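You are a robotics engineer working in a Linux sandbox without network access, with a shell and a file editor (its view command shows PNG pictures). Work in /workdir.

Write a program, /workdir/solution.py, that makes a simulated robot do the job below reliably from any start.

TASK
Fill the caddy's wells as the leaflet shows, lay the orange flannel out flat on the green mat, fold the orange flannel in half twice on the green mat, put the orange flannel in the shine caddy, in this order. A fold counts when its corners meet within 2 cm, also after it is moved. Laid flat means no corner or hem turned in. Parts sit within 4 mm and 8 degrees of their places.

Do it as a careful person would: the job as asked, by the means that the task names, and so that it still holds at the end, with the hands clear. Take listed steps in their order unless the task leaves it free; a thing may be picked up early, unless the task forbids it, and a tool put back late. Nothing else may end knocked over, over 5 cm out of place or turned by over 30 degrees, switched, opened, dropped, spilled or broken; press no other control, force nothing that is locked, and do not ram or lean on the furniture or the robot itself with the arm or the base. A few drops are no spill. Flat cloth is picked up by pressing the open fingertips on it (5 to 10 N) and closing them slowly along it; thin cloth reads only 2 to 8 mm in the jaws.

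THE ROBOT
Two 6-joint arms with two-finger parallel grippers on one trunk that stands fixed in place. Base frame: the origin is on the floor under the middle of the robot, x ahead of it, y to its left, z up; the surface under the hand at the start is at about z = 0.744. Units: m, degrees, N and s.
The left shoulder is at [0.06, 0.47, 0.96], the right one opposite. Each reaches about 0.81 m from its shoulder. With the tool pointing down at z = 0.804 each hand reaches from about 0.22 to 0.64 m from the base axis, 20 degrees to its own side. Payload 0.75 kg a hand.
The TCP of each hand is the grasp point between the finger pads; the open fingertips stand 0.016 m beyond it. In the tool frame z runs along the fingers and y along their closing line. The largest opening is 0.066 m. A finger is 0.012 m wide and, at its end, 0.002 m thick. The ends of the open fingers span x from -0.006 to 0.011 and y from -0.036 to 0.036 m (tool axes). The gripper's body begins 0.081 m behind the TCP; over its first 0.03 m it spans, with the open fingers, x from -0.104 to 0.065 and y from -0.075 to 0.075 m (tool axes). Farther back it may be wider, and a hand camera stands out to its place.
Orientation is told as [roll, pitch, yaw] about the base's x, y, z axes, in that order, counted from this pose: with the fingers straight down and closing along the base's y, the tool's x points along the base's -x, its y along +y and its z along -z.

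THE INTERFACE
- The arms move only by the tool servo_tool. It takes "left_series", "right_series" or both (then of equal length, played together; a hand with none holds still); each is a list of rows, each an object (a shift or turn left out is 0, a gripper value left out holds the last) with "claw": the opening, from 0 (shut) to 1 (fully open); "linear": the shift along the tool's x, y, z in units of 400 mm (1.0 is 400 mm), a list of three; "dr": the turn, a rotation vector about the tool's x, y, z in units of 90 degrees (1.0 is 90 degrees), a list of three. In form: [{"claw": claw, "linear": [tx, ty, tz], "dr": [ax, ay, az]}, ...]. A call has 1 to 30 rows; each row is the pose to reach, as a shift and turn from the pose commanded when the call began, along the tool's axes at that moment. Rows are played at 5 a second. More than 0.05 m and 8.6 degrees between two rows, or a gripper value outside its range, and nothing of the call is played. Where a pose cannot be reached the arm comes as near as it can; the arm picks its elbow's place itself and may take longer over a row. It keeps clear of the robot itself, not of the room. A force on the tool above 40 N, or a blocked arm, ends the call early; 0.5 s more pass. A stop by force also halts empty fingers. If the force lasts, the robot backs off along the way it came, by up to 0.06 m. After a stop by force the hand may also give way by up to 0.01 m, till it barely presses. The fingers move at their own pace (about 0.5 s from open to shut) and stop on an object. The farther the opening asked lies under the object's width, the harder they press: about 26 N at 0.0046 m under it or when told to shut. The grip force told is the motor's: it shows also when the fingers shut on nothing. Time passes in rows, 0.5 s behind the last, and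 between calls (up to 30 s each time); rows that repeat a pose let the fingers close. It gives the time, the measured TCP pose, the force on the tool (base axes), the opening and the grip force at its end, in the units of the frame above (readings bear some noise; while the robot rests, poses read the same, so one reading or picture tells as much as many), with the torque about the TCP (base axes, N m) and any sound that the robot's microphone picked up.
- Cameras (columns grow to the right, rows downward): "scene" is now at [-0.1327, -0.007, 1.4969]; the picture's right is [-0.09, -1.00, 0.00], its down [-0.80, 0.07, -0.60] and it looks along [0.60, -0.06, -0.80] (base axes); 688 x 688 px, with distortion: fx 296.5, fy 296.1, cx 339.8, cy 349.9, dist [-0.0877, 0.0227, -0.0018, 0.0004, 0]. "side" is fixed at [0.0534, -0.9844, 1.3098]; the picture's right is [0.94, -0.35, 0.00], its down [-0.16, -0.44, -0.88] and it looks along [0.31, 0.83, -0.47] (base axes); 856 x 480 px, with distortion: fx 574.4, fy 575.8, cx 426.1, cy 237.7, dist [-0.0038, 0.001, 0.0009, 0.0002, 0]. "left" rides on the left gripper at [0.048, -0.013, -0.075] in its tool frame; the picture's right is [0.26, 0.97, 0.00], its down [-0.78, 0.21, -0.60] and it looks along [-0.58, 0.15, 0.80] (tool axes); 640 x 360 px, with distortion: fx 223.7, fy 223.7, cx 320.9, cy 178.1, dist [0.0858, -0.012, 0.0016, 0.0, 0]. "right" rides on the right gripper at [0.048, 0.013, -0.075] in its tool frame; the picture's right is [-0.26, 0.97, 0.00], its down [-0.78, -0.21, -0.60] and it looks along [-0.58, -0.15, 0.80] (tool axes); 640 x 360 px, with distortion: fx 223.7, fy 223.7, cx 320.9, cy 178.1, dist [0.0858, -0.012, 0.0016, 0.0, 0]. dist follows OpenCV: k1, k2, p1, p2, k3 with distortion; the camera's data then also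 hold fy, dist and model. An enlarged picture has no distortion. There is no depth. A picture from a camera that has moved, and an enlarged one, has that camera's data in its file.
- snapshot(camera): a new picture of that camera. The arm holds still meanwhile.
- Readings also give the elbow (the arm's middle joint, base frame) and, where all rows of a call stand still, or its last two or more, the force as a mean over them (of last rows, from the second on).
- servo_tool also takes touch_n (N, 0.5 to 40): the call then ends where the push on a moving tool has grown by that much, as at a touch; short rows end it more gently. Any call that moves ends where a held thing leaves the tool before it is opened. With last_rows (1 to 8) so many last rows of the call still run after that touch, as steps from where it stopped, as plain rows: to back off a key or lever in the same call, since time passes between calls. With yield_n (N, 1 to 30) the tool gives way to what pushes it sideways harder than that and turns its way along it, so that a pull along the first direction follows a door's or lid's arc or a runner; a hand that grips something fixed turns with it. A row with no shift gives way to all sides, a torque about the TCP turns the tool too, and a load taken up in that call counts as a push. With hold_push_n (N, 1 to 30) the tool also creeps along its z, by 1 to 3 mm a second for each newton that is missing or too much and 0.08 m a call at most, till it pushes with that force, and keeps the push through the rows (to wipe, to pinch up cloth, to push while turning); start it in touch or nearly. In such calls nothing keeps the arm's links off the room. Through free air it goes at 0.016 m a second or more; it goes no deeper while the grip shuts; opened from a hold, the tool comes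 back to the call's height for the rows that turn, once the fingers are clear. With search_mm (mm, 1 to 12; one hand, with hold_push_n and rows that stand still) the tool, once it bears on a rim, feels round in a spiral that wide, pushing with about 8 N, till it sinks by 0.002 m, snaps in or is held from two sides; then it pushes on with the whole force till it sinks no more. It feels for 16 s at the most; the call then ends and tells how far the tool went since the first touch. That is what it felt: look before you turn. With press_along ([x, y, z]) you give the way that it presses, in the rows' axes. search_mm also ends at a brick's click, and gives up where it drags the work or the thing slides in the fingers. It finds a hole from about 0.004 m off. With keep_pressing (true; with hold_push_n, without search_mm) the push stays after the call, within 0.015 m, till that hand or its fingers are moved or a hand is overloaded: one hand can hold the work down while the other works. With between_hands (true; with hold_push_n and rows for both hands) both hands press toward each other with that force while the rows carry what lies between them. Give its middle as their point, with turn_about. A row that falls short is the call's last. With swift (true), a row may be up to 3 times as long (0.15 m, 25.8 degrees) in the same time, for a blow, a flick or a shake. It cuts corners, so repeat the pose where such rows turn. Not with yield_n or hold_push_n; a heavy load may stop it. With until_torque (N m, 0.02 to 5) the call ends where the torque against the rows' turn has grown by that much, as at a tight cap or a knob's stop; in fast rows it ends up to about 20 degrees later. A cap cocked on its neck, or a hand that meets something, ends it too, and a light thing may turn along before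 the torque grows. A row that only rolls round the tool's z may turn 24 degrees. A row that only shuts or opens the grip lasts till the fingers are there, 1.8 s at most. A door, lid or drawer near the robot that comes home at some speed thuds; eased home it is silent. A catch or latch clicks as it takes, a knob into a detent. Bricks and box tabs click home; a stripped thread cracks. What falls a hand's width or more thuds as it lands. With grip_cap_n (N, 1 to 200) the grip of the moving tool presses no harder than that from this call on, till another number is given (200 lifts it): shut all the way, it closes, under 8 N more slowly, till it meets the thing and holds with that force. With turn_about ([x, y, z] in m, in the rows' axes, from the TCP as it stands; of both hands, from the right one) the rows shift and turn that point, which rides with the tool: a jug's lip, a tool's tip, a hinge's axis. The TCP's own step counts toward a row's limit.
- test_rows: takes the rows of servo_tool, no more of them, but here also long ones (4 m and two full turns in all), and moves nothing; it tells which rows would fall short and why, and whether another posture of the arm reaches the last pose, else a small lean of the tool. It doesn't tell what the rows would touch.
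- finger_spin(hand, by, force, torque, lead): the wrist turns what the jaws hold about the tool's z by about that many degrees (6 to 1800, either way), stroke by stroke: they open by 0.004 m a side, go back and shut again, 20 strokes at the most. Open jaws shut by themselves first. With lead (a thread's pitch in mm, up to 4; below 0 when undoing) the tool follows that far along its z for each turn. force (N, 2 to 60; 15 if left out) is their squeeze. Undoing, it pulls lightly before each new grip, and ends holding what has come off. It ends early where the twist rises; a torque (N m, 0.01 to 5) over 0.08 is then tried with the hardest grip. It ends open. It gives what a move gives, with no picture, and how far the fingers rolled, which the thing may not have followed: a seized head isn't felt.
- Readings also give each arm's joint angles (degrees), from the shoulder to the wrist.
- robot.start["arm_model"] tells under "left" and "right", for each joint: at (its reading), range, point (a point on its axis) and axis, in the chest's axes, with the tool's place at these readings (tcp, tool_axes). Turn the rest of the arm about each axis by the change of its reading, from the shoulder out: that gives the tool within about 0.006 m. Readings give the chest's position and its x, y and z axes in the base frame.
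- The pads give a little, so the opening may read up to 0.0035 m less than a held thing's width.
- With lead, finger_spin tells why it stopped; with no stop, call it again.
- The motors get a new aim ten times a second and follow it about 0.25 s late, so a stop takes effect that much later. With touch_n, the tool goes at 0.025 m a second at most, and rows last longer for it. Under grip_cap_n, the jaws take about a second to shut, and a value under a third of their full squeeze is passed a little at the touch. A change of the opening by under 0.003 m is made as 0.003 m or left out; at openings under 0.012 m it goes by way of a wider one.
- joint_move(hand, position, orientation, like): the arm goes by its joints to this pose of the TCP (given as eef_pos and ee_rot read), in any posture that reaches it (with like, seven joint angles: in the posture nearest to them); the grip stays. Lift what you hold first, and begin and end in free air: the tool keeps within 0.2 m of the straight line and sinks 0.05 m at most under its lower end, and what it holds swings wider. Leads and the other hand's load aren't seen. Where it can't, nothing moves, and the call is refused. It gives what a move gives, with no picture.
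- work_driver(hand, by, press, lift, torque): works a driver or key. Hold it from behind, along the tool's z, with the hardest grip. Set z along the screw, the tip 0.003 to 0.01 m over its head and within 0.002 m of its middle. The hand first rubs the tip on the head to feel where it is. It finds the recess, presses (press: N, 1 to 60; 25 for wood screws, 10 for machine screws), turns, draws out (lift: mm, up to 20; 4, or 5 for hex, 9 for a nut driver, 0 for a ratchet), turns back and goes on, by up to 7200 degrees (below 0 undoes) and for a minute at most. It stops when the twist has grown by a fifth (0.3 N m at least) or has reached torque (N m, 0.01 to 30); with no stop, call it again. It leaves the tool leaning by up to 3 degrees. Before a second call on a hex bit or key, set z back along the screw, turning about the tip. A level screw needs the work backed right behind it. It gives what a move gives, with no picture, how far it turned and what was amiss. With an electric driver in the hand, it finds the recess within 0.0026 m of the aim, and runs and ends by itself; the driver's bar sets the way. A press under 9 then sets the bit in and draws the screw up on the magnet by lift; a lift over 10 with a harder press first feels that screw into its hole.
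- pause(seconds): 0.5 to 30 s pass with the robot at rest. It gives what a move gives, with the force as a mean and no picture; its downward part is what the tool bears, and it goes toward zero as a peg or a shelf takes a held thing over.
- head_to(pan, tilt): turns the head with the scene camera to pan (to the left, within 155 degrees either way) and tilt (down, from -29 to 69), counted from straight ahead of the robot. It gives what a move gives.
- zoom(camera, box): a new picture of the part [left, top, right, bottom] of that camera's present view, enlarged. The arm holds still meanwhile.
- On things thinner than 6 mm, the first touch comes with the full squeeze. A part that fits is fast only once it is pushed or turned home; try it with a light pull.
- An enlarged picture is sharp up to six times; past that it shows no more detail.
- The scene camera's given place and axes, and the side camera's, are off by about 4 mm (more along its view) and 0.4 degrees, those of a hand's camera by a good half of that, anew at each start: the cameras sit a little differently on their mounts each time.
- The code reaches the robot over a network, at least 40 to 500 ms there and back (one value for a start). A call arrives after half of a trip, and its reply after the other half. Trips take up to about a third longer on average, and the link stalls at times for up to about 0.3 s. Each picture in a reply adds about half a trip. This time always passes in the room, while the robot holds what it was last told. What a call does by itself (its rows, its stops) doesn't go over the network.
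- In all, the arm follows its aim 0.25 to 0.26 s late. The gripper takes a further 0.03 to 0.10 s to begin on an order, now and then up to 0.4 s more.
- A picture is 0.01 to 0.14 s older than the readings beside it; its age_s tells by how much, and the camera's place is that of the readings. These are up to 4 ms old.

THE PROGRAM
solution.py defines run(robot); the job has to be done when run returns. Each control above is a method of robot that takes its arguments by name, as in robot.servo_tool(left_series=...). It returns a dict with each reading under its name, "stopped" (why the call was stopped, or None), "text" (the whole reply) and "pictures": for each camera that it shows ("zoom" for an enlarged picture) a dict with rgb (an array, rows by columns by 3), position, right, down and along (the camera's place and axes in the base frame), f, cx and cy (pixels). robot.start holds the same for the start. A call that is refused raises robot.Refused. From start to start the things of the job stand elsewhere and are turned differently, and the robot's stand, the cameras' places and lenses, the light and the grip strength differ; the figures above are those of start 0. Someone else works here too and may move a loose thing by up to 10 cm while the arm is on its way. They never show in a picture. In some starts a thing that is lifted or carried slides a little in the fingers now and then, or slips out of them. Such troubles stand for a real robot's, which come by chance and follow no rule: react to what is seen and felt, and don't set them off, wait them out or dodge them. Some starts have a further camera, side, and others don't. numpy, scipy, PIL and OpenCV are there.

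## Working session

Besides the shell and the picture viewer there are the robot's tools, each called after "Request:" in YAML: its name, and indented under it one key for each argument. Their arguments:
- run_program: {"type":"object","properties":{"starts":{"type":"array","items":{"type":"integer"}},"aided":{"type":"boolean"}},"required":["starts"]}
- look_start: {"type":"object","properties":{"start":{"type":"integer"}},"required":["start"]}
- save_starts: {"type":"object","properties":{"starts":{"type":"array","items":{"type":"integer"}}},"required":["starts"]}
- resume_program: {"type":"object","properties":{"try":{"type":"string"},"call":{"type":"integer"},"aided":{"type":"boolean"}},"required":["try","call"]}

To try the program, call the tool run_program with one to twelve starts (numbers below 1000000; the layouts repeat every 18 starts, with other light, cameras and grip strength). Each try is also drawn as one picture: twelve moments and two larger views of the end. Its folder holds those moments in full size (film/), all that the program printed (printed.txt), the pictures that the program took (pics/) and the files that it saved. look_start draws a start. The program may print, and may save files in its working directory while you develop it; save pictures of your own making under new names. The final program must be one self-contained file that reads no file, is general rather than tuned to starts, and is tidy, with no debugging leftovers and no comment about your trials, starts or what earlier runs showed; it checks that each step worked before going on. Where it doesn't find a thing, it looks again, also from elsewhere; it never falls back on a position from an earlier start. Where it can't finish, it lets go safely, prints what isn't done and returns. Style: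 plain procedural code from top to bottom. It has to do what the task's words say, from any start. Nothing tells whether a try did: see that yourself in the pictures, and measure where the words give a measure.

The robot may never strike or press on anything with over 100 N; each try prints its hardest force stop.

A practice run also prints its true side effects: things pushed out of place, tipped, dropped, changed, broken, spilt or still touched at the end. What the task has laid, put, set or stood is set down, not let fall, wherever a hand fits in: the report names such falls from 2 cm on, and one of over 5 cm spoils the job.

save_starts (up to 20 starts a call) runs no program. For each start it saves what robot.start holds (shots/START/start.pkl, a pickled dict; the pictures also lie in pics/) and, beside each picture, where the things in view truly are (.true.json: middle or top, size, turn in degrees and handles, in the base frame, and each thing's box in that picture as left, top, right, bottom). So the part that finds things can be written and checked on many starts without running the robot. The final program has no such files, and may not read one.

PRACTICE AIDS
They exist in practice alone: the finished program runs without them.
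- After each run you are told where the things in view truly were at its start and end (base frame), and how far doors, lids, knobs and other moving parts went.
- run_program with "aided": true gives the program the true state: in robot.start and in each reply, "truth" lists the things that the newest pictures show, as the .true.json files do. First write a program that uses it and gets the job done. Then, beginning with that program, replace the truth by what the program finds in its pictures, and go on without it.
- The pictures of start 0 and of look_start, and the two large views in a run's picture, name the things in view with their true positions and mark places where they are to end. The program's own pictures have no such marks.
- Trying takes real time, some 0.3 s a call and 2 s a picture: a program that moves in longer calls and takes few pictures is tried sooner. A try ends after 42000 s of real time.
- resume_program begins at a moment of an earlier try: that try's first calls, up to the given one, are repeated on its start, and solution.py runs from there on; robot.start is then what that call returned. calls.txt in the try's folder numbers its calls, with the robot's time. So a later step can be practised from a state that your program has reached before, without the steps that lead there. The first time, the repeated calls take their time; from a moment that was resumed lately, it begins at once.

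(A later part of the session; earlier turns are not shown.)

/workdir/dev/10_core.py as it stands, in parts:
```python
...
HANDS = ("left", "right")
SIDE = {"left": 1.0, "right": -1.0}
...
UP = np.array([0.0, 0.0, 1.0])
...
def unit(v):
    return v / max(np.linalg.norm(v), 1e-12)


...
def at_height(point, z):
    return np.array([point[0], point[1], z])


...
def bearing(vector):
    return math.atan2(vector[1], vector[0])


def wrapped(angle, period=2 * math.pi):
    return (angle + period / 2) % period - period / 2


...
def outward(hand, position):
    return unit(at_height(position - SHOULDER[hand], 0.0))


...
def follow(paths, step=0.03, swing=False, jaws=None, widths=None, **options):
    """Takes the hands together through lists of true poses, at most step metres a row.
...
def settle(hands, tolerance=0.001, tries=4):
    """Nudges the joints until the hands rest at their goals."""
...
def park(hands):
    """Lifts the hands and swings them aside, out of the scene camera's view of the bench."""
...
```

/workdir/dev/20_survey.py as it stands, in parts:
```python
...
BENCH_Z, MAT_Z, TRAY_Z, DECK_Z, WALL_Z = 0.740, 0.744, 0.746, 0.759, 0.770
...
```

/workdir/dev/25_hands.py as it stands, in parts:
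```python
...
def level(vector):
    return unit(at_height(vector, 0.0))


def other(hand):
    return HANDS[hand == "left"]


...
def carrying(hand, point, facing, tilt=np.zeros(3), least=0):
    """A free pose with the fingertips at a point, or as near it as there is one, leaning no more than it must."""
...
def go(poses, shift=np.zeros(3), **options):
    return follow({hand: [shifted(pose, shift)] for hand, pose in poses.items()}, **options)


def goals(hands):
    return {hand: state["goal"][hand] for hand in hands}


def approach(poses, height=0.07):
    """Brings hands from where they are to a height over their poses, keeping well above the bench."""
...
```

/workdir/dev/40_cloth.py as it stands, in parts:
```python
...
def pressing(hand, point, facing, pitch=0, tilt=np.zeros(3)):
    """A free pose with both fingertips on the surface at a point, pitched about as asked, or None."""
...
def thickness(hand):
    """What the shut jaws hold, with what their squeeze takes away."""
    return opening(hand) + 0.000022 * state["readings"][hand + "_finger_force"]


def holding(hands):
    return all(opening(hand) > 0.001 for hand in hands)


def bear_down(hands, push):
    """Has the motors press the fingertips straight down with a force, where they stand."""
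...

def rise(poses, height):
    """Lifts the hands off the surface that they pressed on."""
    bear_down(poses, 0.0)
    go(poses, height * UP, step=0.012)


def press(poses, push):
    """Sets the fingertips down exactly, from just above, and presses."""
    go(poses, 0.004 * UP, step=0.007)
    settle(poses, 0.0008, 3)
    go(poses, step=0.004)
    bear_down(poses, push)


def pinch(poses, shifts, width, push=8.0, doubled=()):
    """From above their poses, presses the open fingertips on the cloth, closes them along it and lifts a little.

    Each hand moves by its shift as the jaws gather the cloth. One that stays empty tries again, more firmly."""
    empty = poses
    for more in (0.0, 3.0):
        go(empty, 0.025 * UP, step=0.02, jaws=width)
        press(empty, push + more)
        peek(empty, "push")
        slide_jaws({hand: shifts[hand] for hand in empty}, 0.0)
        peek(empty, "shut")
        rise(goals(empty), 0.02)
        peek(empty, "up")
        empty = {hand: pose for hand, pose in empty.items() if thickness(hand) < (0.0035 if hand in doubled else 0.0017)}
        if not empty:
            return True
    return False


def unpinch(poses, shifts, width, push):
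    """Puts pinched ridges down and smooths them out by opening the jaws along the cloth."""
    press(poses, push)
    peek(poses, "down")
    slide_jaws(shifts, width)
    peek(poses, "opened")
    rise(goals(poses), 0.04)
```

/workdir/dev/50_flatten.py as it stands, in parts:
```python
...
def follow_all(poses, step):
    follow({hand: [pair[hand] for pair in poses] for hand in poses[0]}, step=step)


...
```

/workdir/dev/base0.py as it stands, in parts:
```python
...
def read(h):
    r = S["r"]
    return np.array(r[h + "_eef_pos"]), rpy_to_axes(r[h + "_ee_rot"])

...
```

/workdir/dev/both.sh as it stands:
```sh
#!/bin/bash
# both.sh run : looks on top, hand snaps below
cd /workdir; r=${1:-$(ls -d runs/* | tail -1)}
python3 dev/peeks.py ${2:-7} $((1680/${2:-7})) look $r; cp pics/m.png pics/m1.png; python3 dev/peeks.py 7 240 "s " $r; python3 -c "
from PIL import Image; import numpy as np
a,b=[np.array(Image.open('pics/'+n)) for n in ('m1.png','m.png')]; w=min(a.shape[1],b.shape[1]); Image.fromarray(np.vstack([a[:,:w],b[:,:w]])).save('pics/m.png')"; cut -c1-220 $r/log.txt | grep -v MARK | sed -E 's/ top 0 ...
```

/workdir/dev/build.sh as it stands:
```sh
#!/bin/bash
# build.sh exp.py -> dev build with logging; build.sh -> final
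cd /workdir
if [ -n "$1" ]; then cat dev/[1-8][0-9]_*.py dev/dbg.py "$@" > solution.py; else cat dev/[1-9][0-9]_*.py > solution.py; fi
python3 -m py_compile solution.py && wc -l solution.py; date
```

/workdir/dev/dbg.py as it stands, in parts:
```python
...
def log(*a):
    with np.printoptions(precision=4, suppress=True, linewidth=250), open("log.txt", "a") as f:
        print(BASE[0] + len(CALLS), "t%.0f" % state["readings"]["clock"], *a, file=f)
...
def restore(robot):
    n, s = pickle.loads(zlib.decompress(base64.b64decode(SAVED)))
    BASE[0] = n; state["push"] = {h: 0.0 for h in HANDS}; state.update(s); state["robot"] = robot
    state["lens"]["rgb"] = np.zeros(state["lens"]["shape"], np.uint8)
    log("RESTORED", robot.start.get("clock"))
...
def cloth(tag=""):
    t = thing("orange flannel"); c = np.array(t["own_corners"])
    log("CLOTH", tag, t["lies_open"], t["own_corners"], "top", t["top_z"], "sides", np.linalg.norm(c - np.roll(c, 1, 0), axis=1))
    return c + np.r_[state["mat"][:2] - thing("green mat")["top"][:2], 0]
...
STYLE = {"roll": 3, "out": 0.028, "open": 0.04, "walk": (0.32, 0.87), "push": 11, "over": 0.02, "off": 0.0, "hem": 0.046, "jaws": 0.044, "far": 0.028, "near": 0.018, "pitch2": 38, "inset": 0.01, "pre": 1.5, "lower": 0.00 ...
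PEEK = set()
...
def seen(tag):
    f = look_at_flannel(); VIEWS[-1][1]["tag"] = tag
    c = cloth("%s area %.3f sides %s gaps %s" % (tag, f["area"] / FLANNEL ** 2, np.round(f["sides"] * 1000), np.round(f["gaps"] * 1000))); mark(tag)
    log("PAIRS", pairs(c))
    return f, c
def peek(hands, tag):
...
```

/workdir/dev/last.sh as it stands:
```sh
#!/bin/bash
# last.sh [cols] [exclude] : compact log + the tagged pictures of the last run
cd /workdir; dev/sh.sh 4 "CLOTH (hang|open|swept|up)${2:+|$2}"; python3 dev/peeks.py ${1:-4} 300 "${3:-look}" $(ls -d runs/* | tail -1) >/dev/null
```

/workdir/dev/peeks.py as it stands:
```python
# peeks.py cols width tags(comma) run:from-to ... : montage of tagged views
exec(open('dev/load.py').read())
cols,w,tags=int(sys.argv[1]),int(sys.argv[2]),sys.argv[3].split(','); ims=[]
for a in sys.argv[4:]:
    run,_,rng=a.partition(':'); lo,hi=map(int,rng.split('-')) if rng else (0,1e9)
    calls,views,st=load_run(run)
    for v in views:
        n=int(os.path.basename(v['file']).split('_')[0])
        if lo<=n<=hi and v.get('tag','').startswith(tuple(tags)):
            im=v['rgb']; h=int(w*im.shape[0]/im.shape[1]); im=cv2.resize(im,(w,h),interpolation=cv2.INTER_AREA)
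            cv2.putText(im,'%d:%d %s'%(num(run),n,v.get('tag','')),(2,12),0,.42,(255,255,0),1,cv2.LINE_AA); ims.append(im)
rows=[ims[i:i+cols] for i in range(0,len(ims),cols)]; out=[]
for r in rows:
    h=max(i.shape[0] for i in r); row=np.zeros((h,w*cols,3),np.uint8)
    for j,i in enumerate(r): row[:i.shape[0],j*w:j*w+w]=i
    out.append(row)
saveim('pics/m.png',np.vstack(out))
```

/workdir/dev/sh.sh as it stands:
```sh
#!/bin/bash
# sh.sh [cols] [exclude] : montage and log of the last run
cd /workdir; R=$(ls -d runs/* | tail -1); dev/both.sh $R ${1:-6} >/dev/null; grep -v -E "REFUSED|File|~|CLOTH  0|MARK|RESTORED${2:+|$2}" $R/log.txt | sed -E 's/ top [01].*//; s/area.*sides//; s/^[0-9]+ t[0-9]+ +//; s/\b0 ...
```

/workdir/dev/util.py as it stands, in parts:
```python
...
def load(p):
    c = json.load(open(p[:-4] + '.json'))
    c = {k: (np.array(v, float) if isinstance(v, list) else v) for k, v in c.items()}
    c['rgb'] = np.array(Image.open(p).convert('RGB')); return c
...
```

View /workdir/pics/m.png

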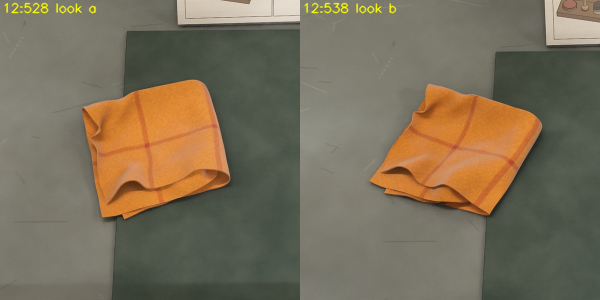

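```bash
cd /workdir
cp dev/60_fold.py dev/old_fold6.py
python3 - <<'E'
p='dev/40_cloth.py'; s=open(p).read()
s=s.replace('''def rise(poses, height):
    """Lifts the hands off the surface that they pressed on."""
    bear_down(poses, 0.0)
    go(poses, height * UP, step=0.012)''','''def rise(hands, shift):
    """Lifts the hands off the surface that they pressed on."""
    bear_down(hands, 0.0)
    go(goals(hands), shift, step=0.012)''')
s=s.replace('def pinch(poses, shifts, width, push=8.0, doubled=()):','def pinch(poses, shifts, width, push=8.0, doubled=(), lift=0.02 * UP):')
s=s.replace('rise(goals(empty), 0.02)','rise(empty, lift)').replace('rise(goals(poses), 0.04)','rise(poses, 0.04 * UP)')
open(p,'w').write(s)
E
cat > dev/60_fold.py <<'E'


# ---------------------------------------------------------------- folding

HEM = 0.03  # how much of a hem is gathered into the jaws
HEM_WIDTH = 0.04


def hem_points(corner, along, inset):
    return corner + inset * unit(along - corner)


def fold_over(starts, ends, facings, height, push, doubled=()):
    """Pinches a hem at points, carries it over to points on the opposite hem, lets go and strokes it flat."""
    way = level(sum(ends.values()) - sum(starts.values()))
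    poses = {hand: pressing(hand, starts[hand] + (HEM - HEM_WIDTH / 2) * way, facings[hand]) for hand in starts}
    approach(poses)
    if not pinch(poses, {hand: (HEM_WIDTH / 2 + 0.001) * way for hand in poses}, HEM_WIDTH, push, doubled, 0.02 * UP + 0.015 * way):
        return False
    cloth("up")
    log("THICK", [thickness(hand) for hand in poses])

    def held_at(share, z, beyond=0.0):
        return {hand: carrying(hand, at_height((1 - share) * (starts[hand] + HEM * way) + share * (ends[hand] - STYLE["reach"] * way) + beyond * way,
                                               MAT_Z + z), facings[hand]) for hand in poses}

    follow_all([held_at(share, z) for share, z in ((0.25, 0.068), (0.45, 0.095))], 0.016)
    peek(poses, "hang")
    follow_all([held_at(share, z) for share, z in ((0.6, 0.09), (0.8, 0.062), (0.95, 0.032), (1.0, height + 0.006))], 0.014)
    settle(poses, 0.001, 2)
    go(held_at(1.0, height))
    peek(poses, "laid")
    held = holding(poses)
    go(held_at(1.0, height, HEM_WIDTH / 2), step=0.004, jaws=HEM_WIDTH)
    cloth("open")
    follow_all([held_at(1.0, height, HEM_WIDTH / 2 + 0.02), held_at(1.0, height, HEM_WIDTH / 2 + 0.04)], 0.007)
    peek(poses, "swept")
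    go(held_at(1.0, 0.08, HEM_WIDTH / 2 + 0.04), step=0.02)
    return held


def first_fold(flannel):
    """Both hands bring the near hem onto the far one."""
    box = flannel["box"]
    sides = {"left": (1, 2, 0, 3), "right": (2, 1, 3, 0)}
    starts = {hand: hem_points(box[a], box[b], STYLE["e1"]) for hand, (a, b, _, _) in sides.items()}
    ends = {hand: hem_points(box[a], box[b], STYLE["e1"]) for hand, (_, _, a, b) in sides.items()}
    return fold_over(starts, ends, {hand: bearing(starts[other(hand)] - starts[hand]) for hand in HANDS}, STYLE["z1"], 8.0)


def stroke(hand, start, end):
    """Passes the fingertips just over the folded flannel, so that they push over what stands up."""
    facing = min((bearing(end - start), bearing(start - end)), key=lambda angle: abs(wrapped(angle - bearing(outward(hand, start)))))
    poses = [carrying(hand, at_height(start + share * (end - start), MAT_Z + STYLE["z3"]), facing) for share in (0, 0.5, 1)]
    approach({hand: poses[0]}, 0.05)
    go({hand: poses[0]}, 0.005 * UP, step=0.015, jaws=0.025)
    settle([hand], 0.001, 2)
    follow({hand: poses}, step=0.008)
    go(goals([hand]), 0.07 * UP, step=0.02)


def second_fold(flannel, hand):
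    """One hand brings the short hem on its side onto the other one, held near the open corner."""
    box = flannel["box"]
    corner, closed, target, beside = (box[k] for k in ((3, 2, 0, 1) if hand == "right" else (0, 1, 3, 2)))
    if not fold_over({hand: hem_points(corner, closed, STYLE["e2"])}, {hand: hem_points(target, beside, STYLE["e2"])},
                     {hand: bearing(corner - closed)}, STYLE["z2"], 10.0, [hand]):
        return False
    park([hand]); seen("look carried")
    way, back = unit(target - corner), unit(target - beside)
    stroke(other(hand), beside - 0.095 * way + 0.06 * back, beside + 0.0 * back)
    return True
E
cat > dev/e22.py <<'E'

@guarded
def run(robot):
    restore(robot)
    f, c = seen("look")
    PEEK.update(["laid"]); STYLE.update(reach=0.035, e1=0.025, e2=0.04, z1=0.009, z2=0.012, z3=0.014)
    assert first_fold(f); park(HANDS)
    f, c = seen("look fold1")
    assert second_fold(f, "right"); park(HANDS)
    f, c = seen("look fold2")
E
dev/build.sh dev/_flat12.py dev/e22.py
```

```text
1991 solution.py
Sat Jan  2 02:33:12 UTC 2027
```

Request:
resume_program:
  try: "034_start12"
  call: 388
  aided: true

```text
start 12: the program ran to its end; ended at 680 s after 2 calls; force stops 0; side effects: none; picture: runs/064_start12/film.png
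truly, at the start (base frame, m): wax tin middle [0.24, 0.217, 0.753], turned 143.0 degrees; dauber middle [0.265, 0.424, 0.779], turned 169.0 degrees; cream jar middle [0.317, 0.267, 0.764], turned -90.0 degrees; edge dye bottle middle [0.333, 0.174, 0.777], turned -100.0 degrees; orange flannel middle [0.496, 0.279, 0.756], its own corners [[0.525, 0.268, 0.741], [0.498, 0.177, 0.741], [0.547, 0.194, 0.744], [0.43, 0.31, 0.741]], 29% lying open; green mat top [0.395, -0.085, 0.744], turned -90.0 degrees; caddy top [0.425, -0.41, 0.746], turned -90.0 degrees; steel shank middle [0.33, 0.523, 0.76], turned 0.0 degrees; heel dowel middle [0.423, 0.525, 0.769], turned 0.0 degrees; heel dowel middle [0.468, 0.525, 0.769], turned 0.0 degrees; cork filler middle [0.397, 0.586, 0.76], turned 0.0 degrees; rubber top piece middle [0.294, 0.585, 0.762], turned 0.0 degrees
truly, at the end (base frame, m): wax tin middle [0.28, -0.327, 0.759], turned 19.0 degrees; dauber middle [0.28, -0.39, 0.785], turned 131.0 degrees; cream jar middle [0.279, -0.447, 0.77], turned 111.0 degrees; edge dye bottle middle [0.279, -0.505, 0.783], turned 118.0 degrees; orange flannel middle [0.367, -0.061, 0.746], its own corners [[0.233, 0.078, 0.747], [0.505, 0.074, 0.746], [0.502, -0.201, 0.747], [0.227, -0.193, 0.745]], 98% lying open; green mat top [0.395, -0.085, 0.744], turned -90.0 degrees; caddy top [0.424, -0.41, 0.746], turned -90.0 degrees; rubber top piece middle [0.294, 0.585, 0.762], turned 0.0 degrees; dark heel lift middle [0.294, 0.673, 0.761], turned 0.0 degrees; dark heel lift middle [0.394, 0.673, 0.761], turned 0.0 degrees; cork filler middle [0.397, 0.586, 0.76], turned 0.0 degrees; steel shank middle [0.33, 0.523, 0.76], turned 0.0 degrees; parts board middle [0.395, 0.665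, 0.756], turned -90.0 degrees; heel dowel middle [0.423, 0.525, 0.769], turned 0.0 degrees; leather sole middle [0.395, 0.773, 0.768], turned 0.0 degrees; heel dowel middle [0.468, 0.525, 0.769], turned 0.0 degrees
 bearing(starts[other(hand)] - starts[hand]) for hand in HANDS}, STYLE["z1"], 8.0)
  File "solution.py", line 1829, in fold_over
    approach(poses)
    ~~~~~~~~^^^^^^^
  File "solution.py", line 914, in approach
    above = shifted(pose, height * UP)
  File "solution.py", line 838, in shifted
    return pose[0] + shift, pose[1]
           ~~~~^^^
TypeError: 'NoneType' object is not subscriptable
```

```bash
cd /workdir && sed -i 's/CLOTH (hang|open|swept|up)/CLOTH (hang|swept)|^push|^up /; s/dev\/sh.sh 4 "\([^;]*\)";/dev\/sh.sh 4 "\1" 2>\/dev\/null;/' dev/last.sh; dev/last.sh 6
```

```text
CLOTH look [272. 273. 277. 273.] gaps [1. 3. 1. 0.] .98 [[.233, .078, .747], [.505, .074, .746], [.502, -.201, .747], [.227, -.193, .745]]
PAIRS [271. 272. 275. 275. 385. 388.]
Traceback (most recent call last):
TypeError: 'NoneType' object is not subscriptable
```

View /workdir/pics/m.png

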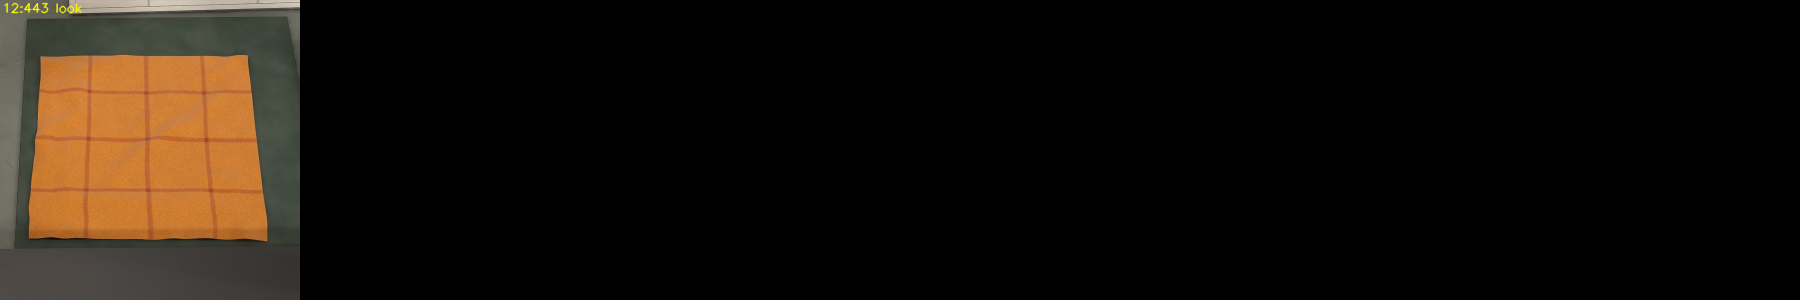

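```bash
cd /workdir && cat >> dev/40_cloth.py <<'E'


def drag(points, facings, shift, push=5.0):
    """Presses shut fingertips on the cloth at points and slides it along."""
    poses, ends = ({hand: pressing(hand, point + share * shift, facings[hand]) for hand, point in points.items()} for share in (0, 1))
    if None in [*poses.values(), *ends.values()]:
        return False
    approach(poses)
    go(poses, 0.02 * UP, step=0.02, jaws=0.0)
    press(poses, push)
    go(ends, step=0.008)
    rise(points, 0.06 * UP)
    return True
E
cat >> dev/50_flatten.py <<'E'


def slide_flannel(flannel, shift):
    """Draws the flat flannel along by the two corners that lead."""
    box = flannel["box"]
    corners = dict(zip(HANDS, (box[0], box[3]) if shift[0] > 0 else (box[1], box[2])))
    points = {hand: corner + 0.035 * level(box.mean(0) - corner) for hand, corner in corners.items()}
    return drag(points, {hand: -SIDE[hand] * math.radians(70) for hand in HANDS}, shift)
E
cat > dev/e22.py <<'E'

@guarded
def run(robot):
    restore(robot)
    f, c = seen("look")
    slide_flannel(f, np.array([0.022, -0.03, 0.0])); park(HANDS)
    f, c = seen("look slid")
    PEEK.update(["laid"]); STYLE.update(reach=0.035, e1=0.025, e2=0.04, z1=0.009, z2=0.012, z3=0.014)
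    assert first_fold(f); park(HANDS)
    f, c = seen("look fold1")
    assert second_fold(f, "right"); park(HANDS)
    f, c = seen("look fold2")
E
dev/build.sh dev/_flat12.py dev/e22.py
```

```text
2014 solution.py
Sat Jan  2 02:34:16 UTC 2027
```

Request:
resume_program:
  try: "034_start12"
  call: 388
  aided: true

```text
start 12: the program ran to its end; ended at 821 s after 84 calls; force stops 0; side effects: none; picture: runs/065_start12/film.png
truly, at the start (base frame, m): wax tin middle [0.24, 0.217, 0.753], turned 143.0 degrees; dauber middle [0.265, 0.424, 0.779], turned 169.0 degrees; cream jar middle [0.317, 0.267, 0.764], turned -90.0 degrees; edge dye bottle middle [0.333, 0.174, 0.777], turned -100.0 degrees; orange flannel middle [0.496, 0.279, 0.756], its own corners [[0.525, 0.268, 0.741], [0.498, 0.177, 0.741], [0.547, 0.194, 0.744], [0.43, 0.31, 0.741]], 29% lying open; green mat top [0.395, -0.085, 0.744], turned -90.0 degrees; caddy top [0.425, -0.41, 0.746], turned -90.0 degrees; steel shank middle [0.33, 0.523, 0.76], turned 0.0 degrees; heel dowel middle [0.423, 0.525, 0.769], turned 0.0 degrees; heel dowel middle [0.468, 0.525, 0.769], turned 0.0 degrees; cork filler middle [0.397, 0.586, 0.76], turned 0.0 degrees; rubber top piece middle [0.294, 0.585, 0.762], turned 0.0 degrees
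truly, at the end (base frame, m): wax tin middle [0.28, -0.327, 0.759], turned 19.0 degrees; dauber middle [0.28, -0.39, 0.785], turned 131.0 degrees; cream jar middle [0.279, -0.447, 0.77], turned 111.0 degrees; edge dye bottle middle [0.279, -0.505, 0.783], turned 118.0 degrees; orange flannel middle [0.477, 0.084, 0.751], its own corners [[0.556, 0.094, 0.754], [0.572, 0.107, 0.743], [0.547, 0.047, 0.752], [0.544, 0.092, 0.768]], 25% lying open; green mat top [0.395, -0.085, 0.744], turned -90.0 degrees; caddy top [0.424, -0.41, 0.746], turned -90.0 degrees; rubber top piece middle [0.294, 0.585, 0.762], turned 0.0 degrees; dark heel lift middle [0.294, 0.673, 0.761], turned 0.0 degrees; cork filler middle [0.397, 0.586, 0.76], turned 0.0 degrees; dark heel lift middle [0.394, 0.673, 0.761], turned 0.0 degrees; steel shank middle [0.33, 0.523, 0.76], turned 0.0 degrees; parts board middle [0.395, 0.665, 0.756], turned -90.0 degrees; heel dowel middle [0.423, 0.525, 0.769], turned 0.0 degrees; leather sole middle [0.395, 0.773, 0.768], turned 0.0 degrees; heel dowel middle [0.468, 0.525, 0.769], turned 0.0 degrees
```

```bash
cd /workdir && dev/last.sh 4
```

```text
CLOTH look [272. 273. 277. 273.] gaps [1. 3. 1. 0.] .98 [[.233, .078, .747], [.505, .074, .746], [.502, -.201, .747], [.227, -.193, .745]]
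PAIRS [271. 272. 275. 275. 385. 388.]
CLOTH look slid [273. 272. 274. 274.] gaps [1. 3. 1. 0.] .98 [[.26, .061, .747], [.53, .045, .746], [.519, -.23, .748], [.243, -.208, .745]]
PAIRS [270. 270. 275. 277. 383. 390.]
push left [.2753 .0465 .7481] miss [0. 0. 0.] lean 0 Fz 8.0 w .0399 .0
push right [ .2592 -.1869 .7482] miss [ 2.9 -4.7 .6] lean 0 Fz 12.0 w .0394 .0
shut left [.276 .048 .7481] miss [-.3 .3 .3] lean 0 Fz 8.9 w .0022 32.2
shut right [ .2618 -.1868 .7481] miss [-15.4 -3.1 .5] lean 0 Fz 10.2 w .0022 27.2
up left [.2921 .0466 .7683] miss [ .8 -.1 .5] lean 0 Fz -1.6 w .0022 32.7
up right [ .2758 -.1878 .7679] miss [-16.4 -3. .4] lean 0 Fz -10.7 w .0022 27.1
CLOTH up .87 [[.296, .059, .765], [.514, .053, .746], [.507, -.223, .75], [.268, -.208, .765]]
THICK [.0029194, .0027962]
laid left [.4753 .0052 .7549] miss [-18.7 -19.6 1.9] lean 16 Fz -3.2 w .0022 33.0
laid right [ .4714 -.1999 .7479] miss [-12.7 -1.6 -5.2] lean 0 Fz 5.3 w .0022 27.1
CLOTH laid .45 [[.48, .013, .748], [.507, .041, .746], [.507, -.227, .749], [.463, -.222, .748]]
CLOTH open .46 [[.482, .019, .752], [.507, .044, .745], [.508, -.228, .747], [.469, -.223, .758]]
swept left [ .5307 -.0073 .7591] miss [-23.1 -27.4 6. ] lean 30 Fz -1.1 w .0399 .1
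swept right [ .5278 -.2065 .7478] miss [-16.1 -4. -5.2] lean 0 Fz 2.2 w .0398 .5
CLOTH look fold1 [244. 115. 310. 135.] gaps [ 2. 23. 9. 2.] .46 [[.517, .015, .755], [.525, .041, .745], [.545, -.231, .747], [.518, -.232, .764]]
PAIRS [ 29. 32. 247. 248. 273. 274.]
push right [ .4964 -.2268 .7472] miss [-6.6 -5.2 -.3] lean 0 Fz 15.8 w .0398 .0
shut right [ .4961 -.2149 .7471] miss [ -5.7 -14. -.5] lean 0 Fz 17.5 w .002 33.0
up right [ .4923 -.1964 .7631] miss [ -8.8 -10.6 -4.5] lean 0 Fz -6.2 w .002 33.3
push right [ .4948 -.2234 .7469] miss [-8.2 -1.7 -.6] lean 0 Fz 18.1 w .0398 .3
shut right [ .4955 -.2128 .7472] miss [ -6.5 -11.9 -.4] lean 0 Fz 20.6 w .0083 32.8
up right [ .4882 -.1908 .7622] miss [-13. -4.8 -5.4] lean 0 Fz -4.8 w .007 29.0
CLOTH up .43 [[.515, .023, .756], [.522, .048, .745], [.551, -.22, .759], [.53, -.207, .785]]
THICK [.007638]
laid right [ .4874 -.0095 .7527] miss [-6. -8.4 -3.2] lean 16 Fz 3.9 w .007 29.9
CLOTH laid .25 [[.516, .025, .756], [.521, .048, .745], [.55, -.011, .751], [.517, -.004, .778]]
CLOTH open .26 [[.524, .028, .756], [.53, .05, .745], [.557, -.008, .75], [.52, .012, .772]]
swept right [.4917 .0483 .7584] miss [ .8 -10.6 2.5] lean 30 Fz .1 w .0399 .0
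CLOTH look carried [156. 122. 148. 131.] gaps [25. 1. 9. 0.] .26 [[.523, .065, .756], [.528, .088, .745], [.557, .032, .748], [.521, .052, .77]]
PAIRS [19. 26. 44. 47. 48. 63.]
CLOTH look fold2 [130. 136. 127. 143.] gaps [ 2. 5. 0. 17.] .25 [[.556, .094, .754], [.572, .107, .743], [.547, .047, .752], [.544, .092, .768]]
PAIRS [19. 23. 40. 48. 48. 66.]
```

View /workdir/pics/m.png

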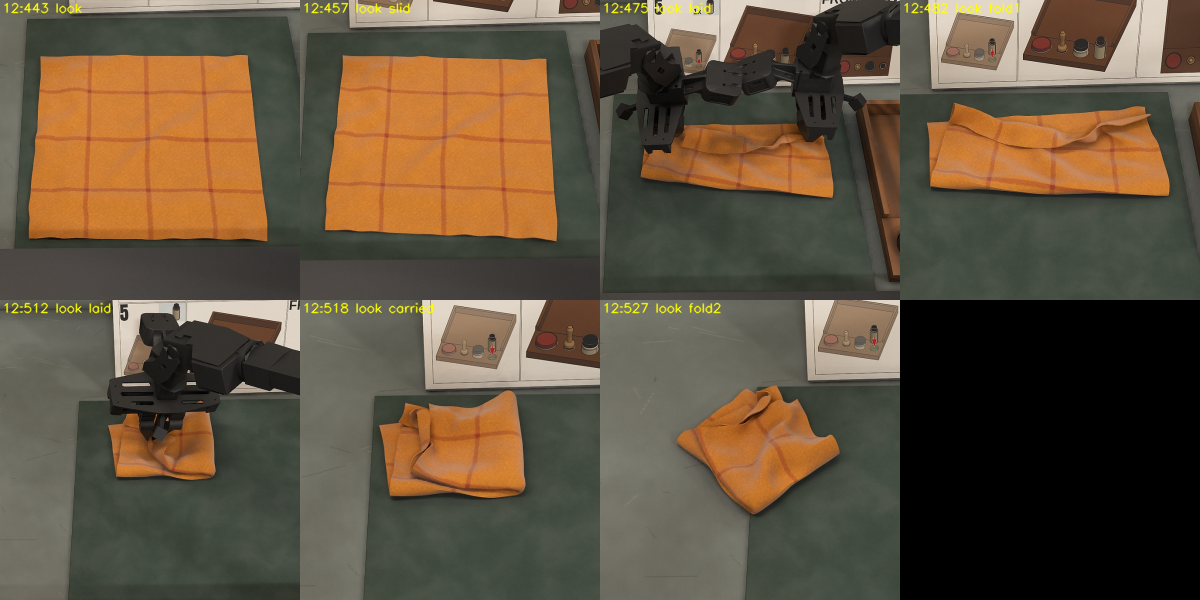

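```bash
cd /workdir; python3 - <<'E'
import pickle,re
for r in ('065','062'):
    C,V,S=pickle.load(open(f'/workdir/runs/{r}_start12/log.pkl','rb'))
    for i,(n,a,rep) in enumerate(C):
        t=rep.get('text','')
        if 'out of reach' in t:
            print(r,i,[l[:330] for l in t.split('\n') if 'out of reach' in l], rep['left_eef_pos'], rep['left_ee_rot'],rep['right_eef_pos'], rep['right_ee_rot'], rep['right_joint angles'])
E
```

```text
065 23 ["left hand out of reach, approached as far as the arm can: row 2 (row 2: the arm would meet the robot's body; short by 0.003 m and 0.0 degrees)"] [0.2791, 0.0373, 0.7607] [2.6, 0.8, -91.8] [0.2604, -0.1858, 0.7626] [0.9, -0.4, 88.3] [54.3, 24.3, 0.0, 121.0, 1.7, 34.9, -35.4]
065 24 ["left hand out of reach, approached as far as the arm can: row 1 (row 1: the arm would meet the robot's body; short by 0.004 m and 0.0 degrees)"] [0.2802, 0.0385, 0.7604] [2.7, 1.0, -91.7] [0.2612, -0.1858, 0.7625] [1.0, -0.1, 88.5] [54.2, 24.5, 0.0, 120.6, 1.5, 35.5, -35.6]
062 5 ['right hand out of reach, approached as far as the arm can: row 4 (row 4: joint 2 at its end (1 is at the shoulder); short by 0.004 m and 0.0 degrees)'] [0.291, 0.6317, 1.0588] [3.7, -0.3, 37.3] [0.3415, 0.0699, 0.7698] [2.8, 0.4, -0.3] [61.9, 70.6, 0.0, 26.1, 1.7, 81.0, 61.9]
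062 7 ['right hand out of reach, approached as far as the arm can: row 1 (row 1: joint 2 at its end (1 is at the shoulder); short by 0.005 m and 0.0 degrees)'] [0.291, 0.6317, 1.0589] [3.7, -0.3, 37.3] [0.3415, 0.0716, 0.7685] [3.1, 0.0, -0.3] [62.0, 70.8, 0.0, 25.9, 1.5, 80.6, 62.1]
```

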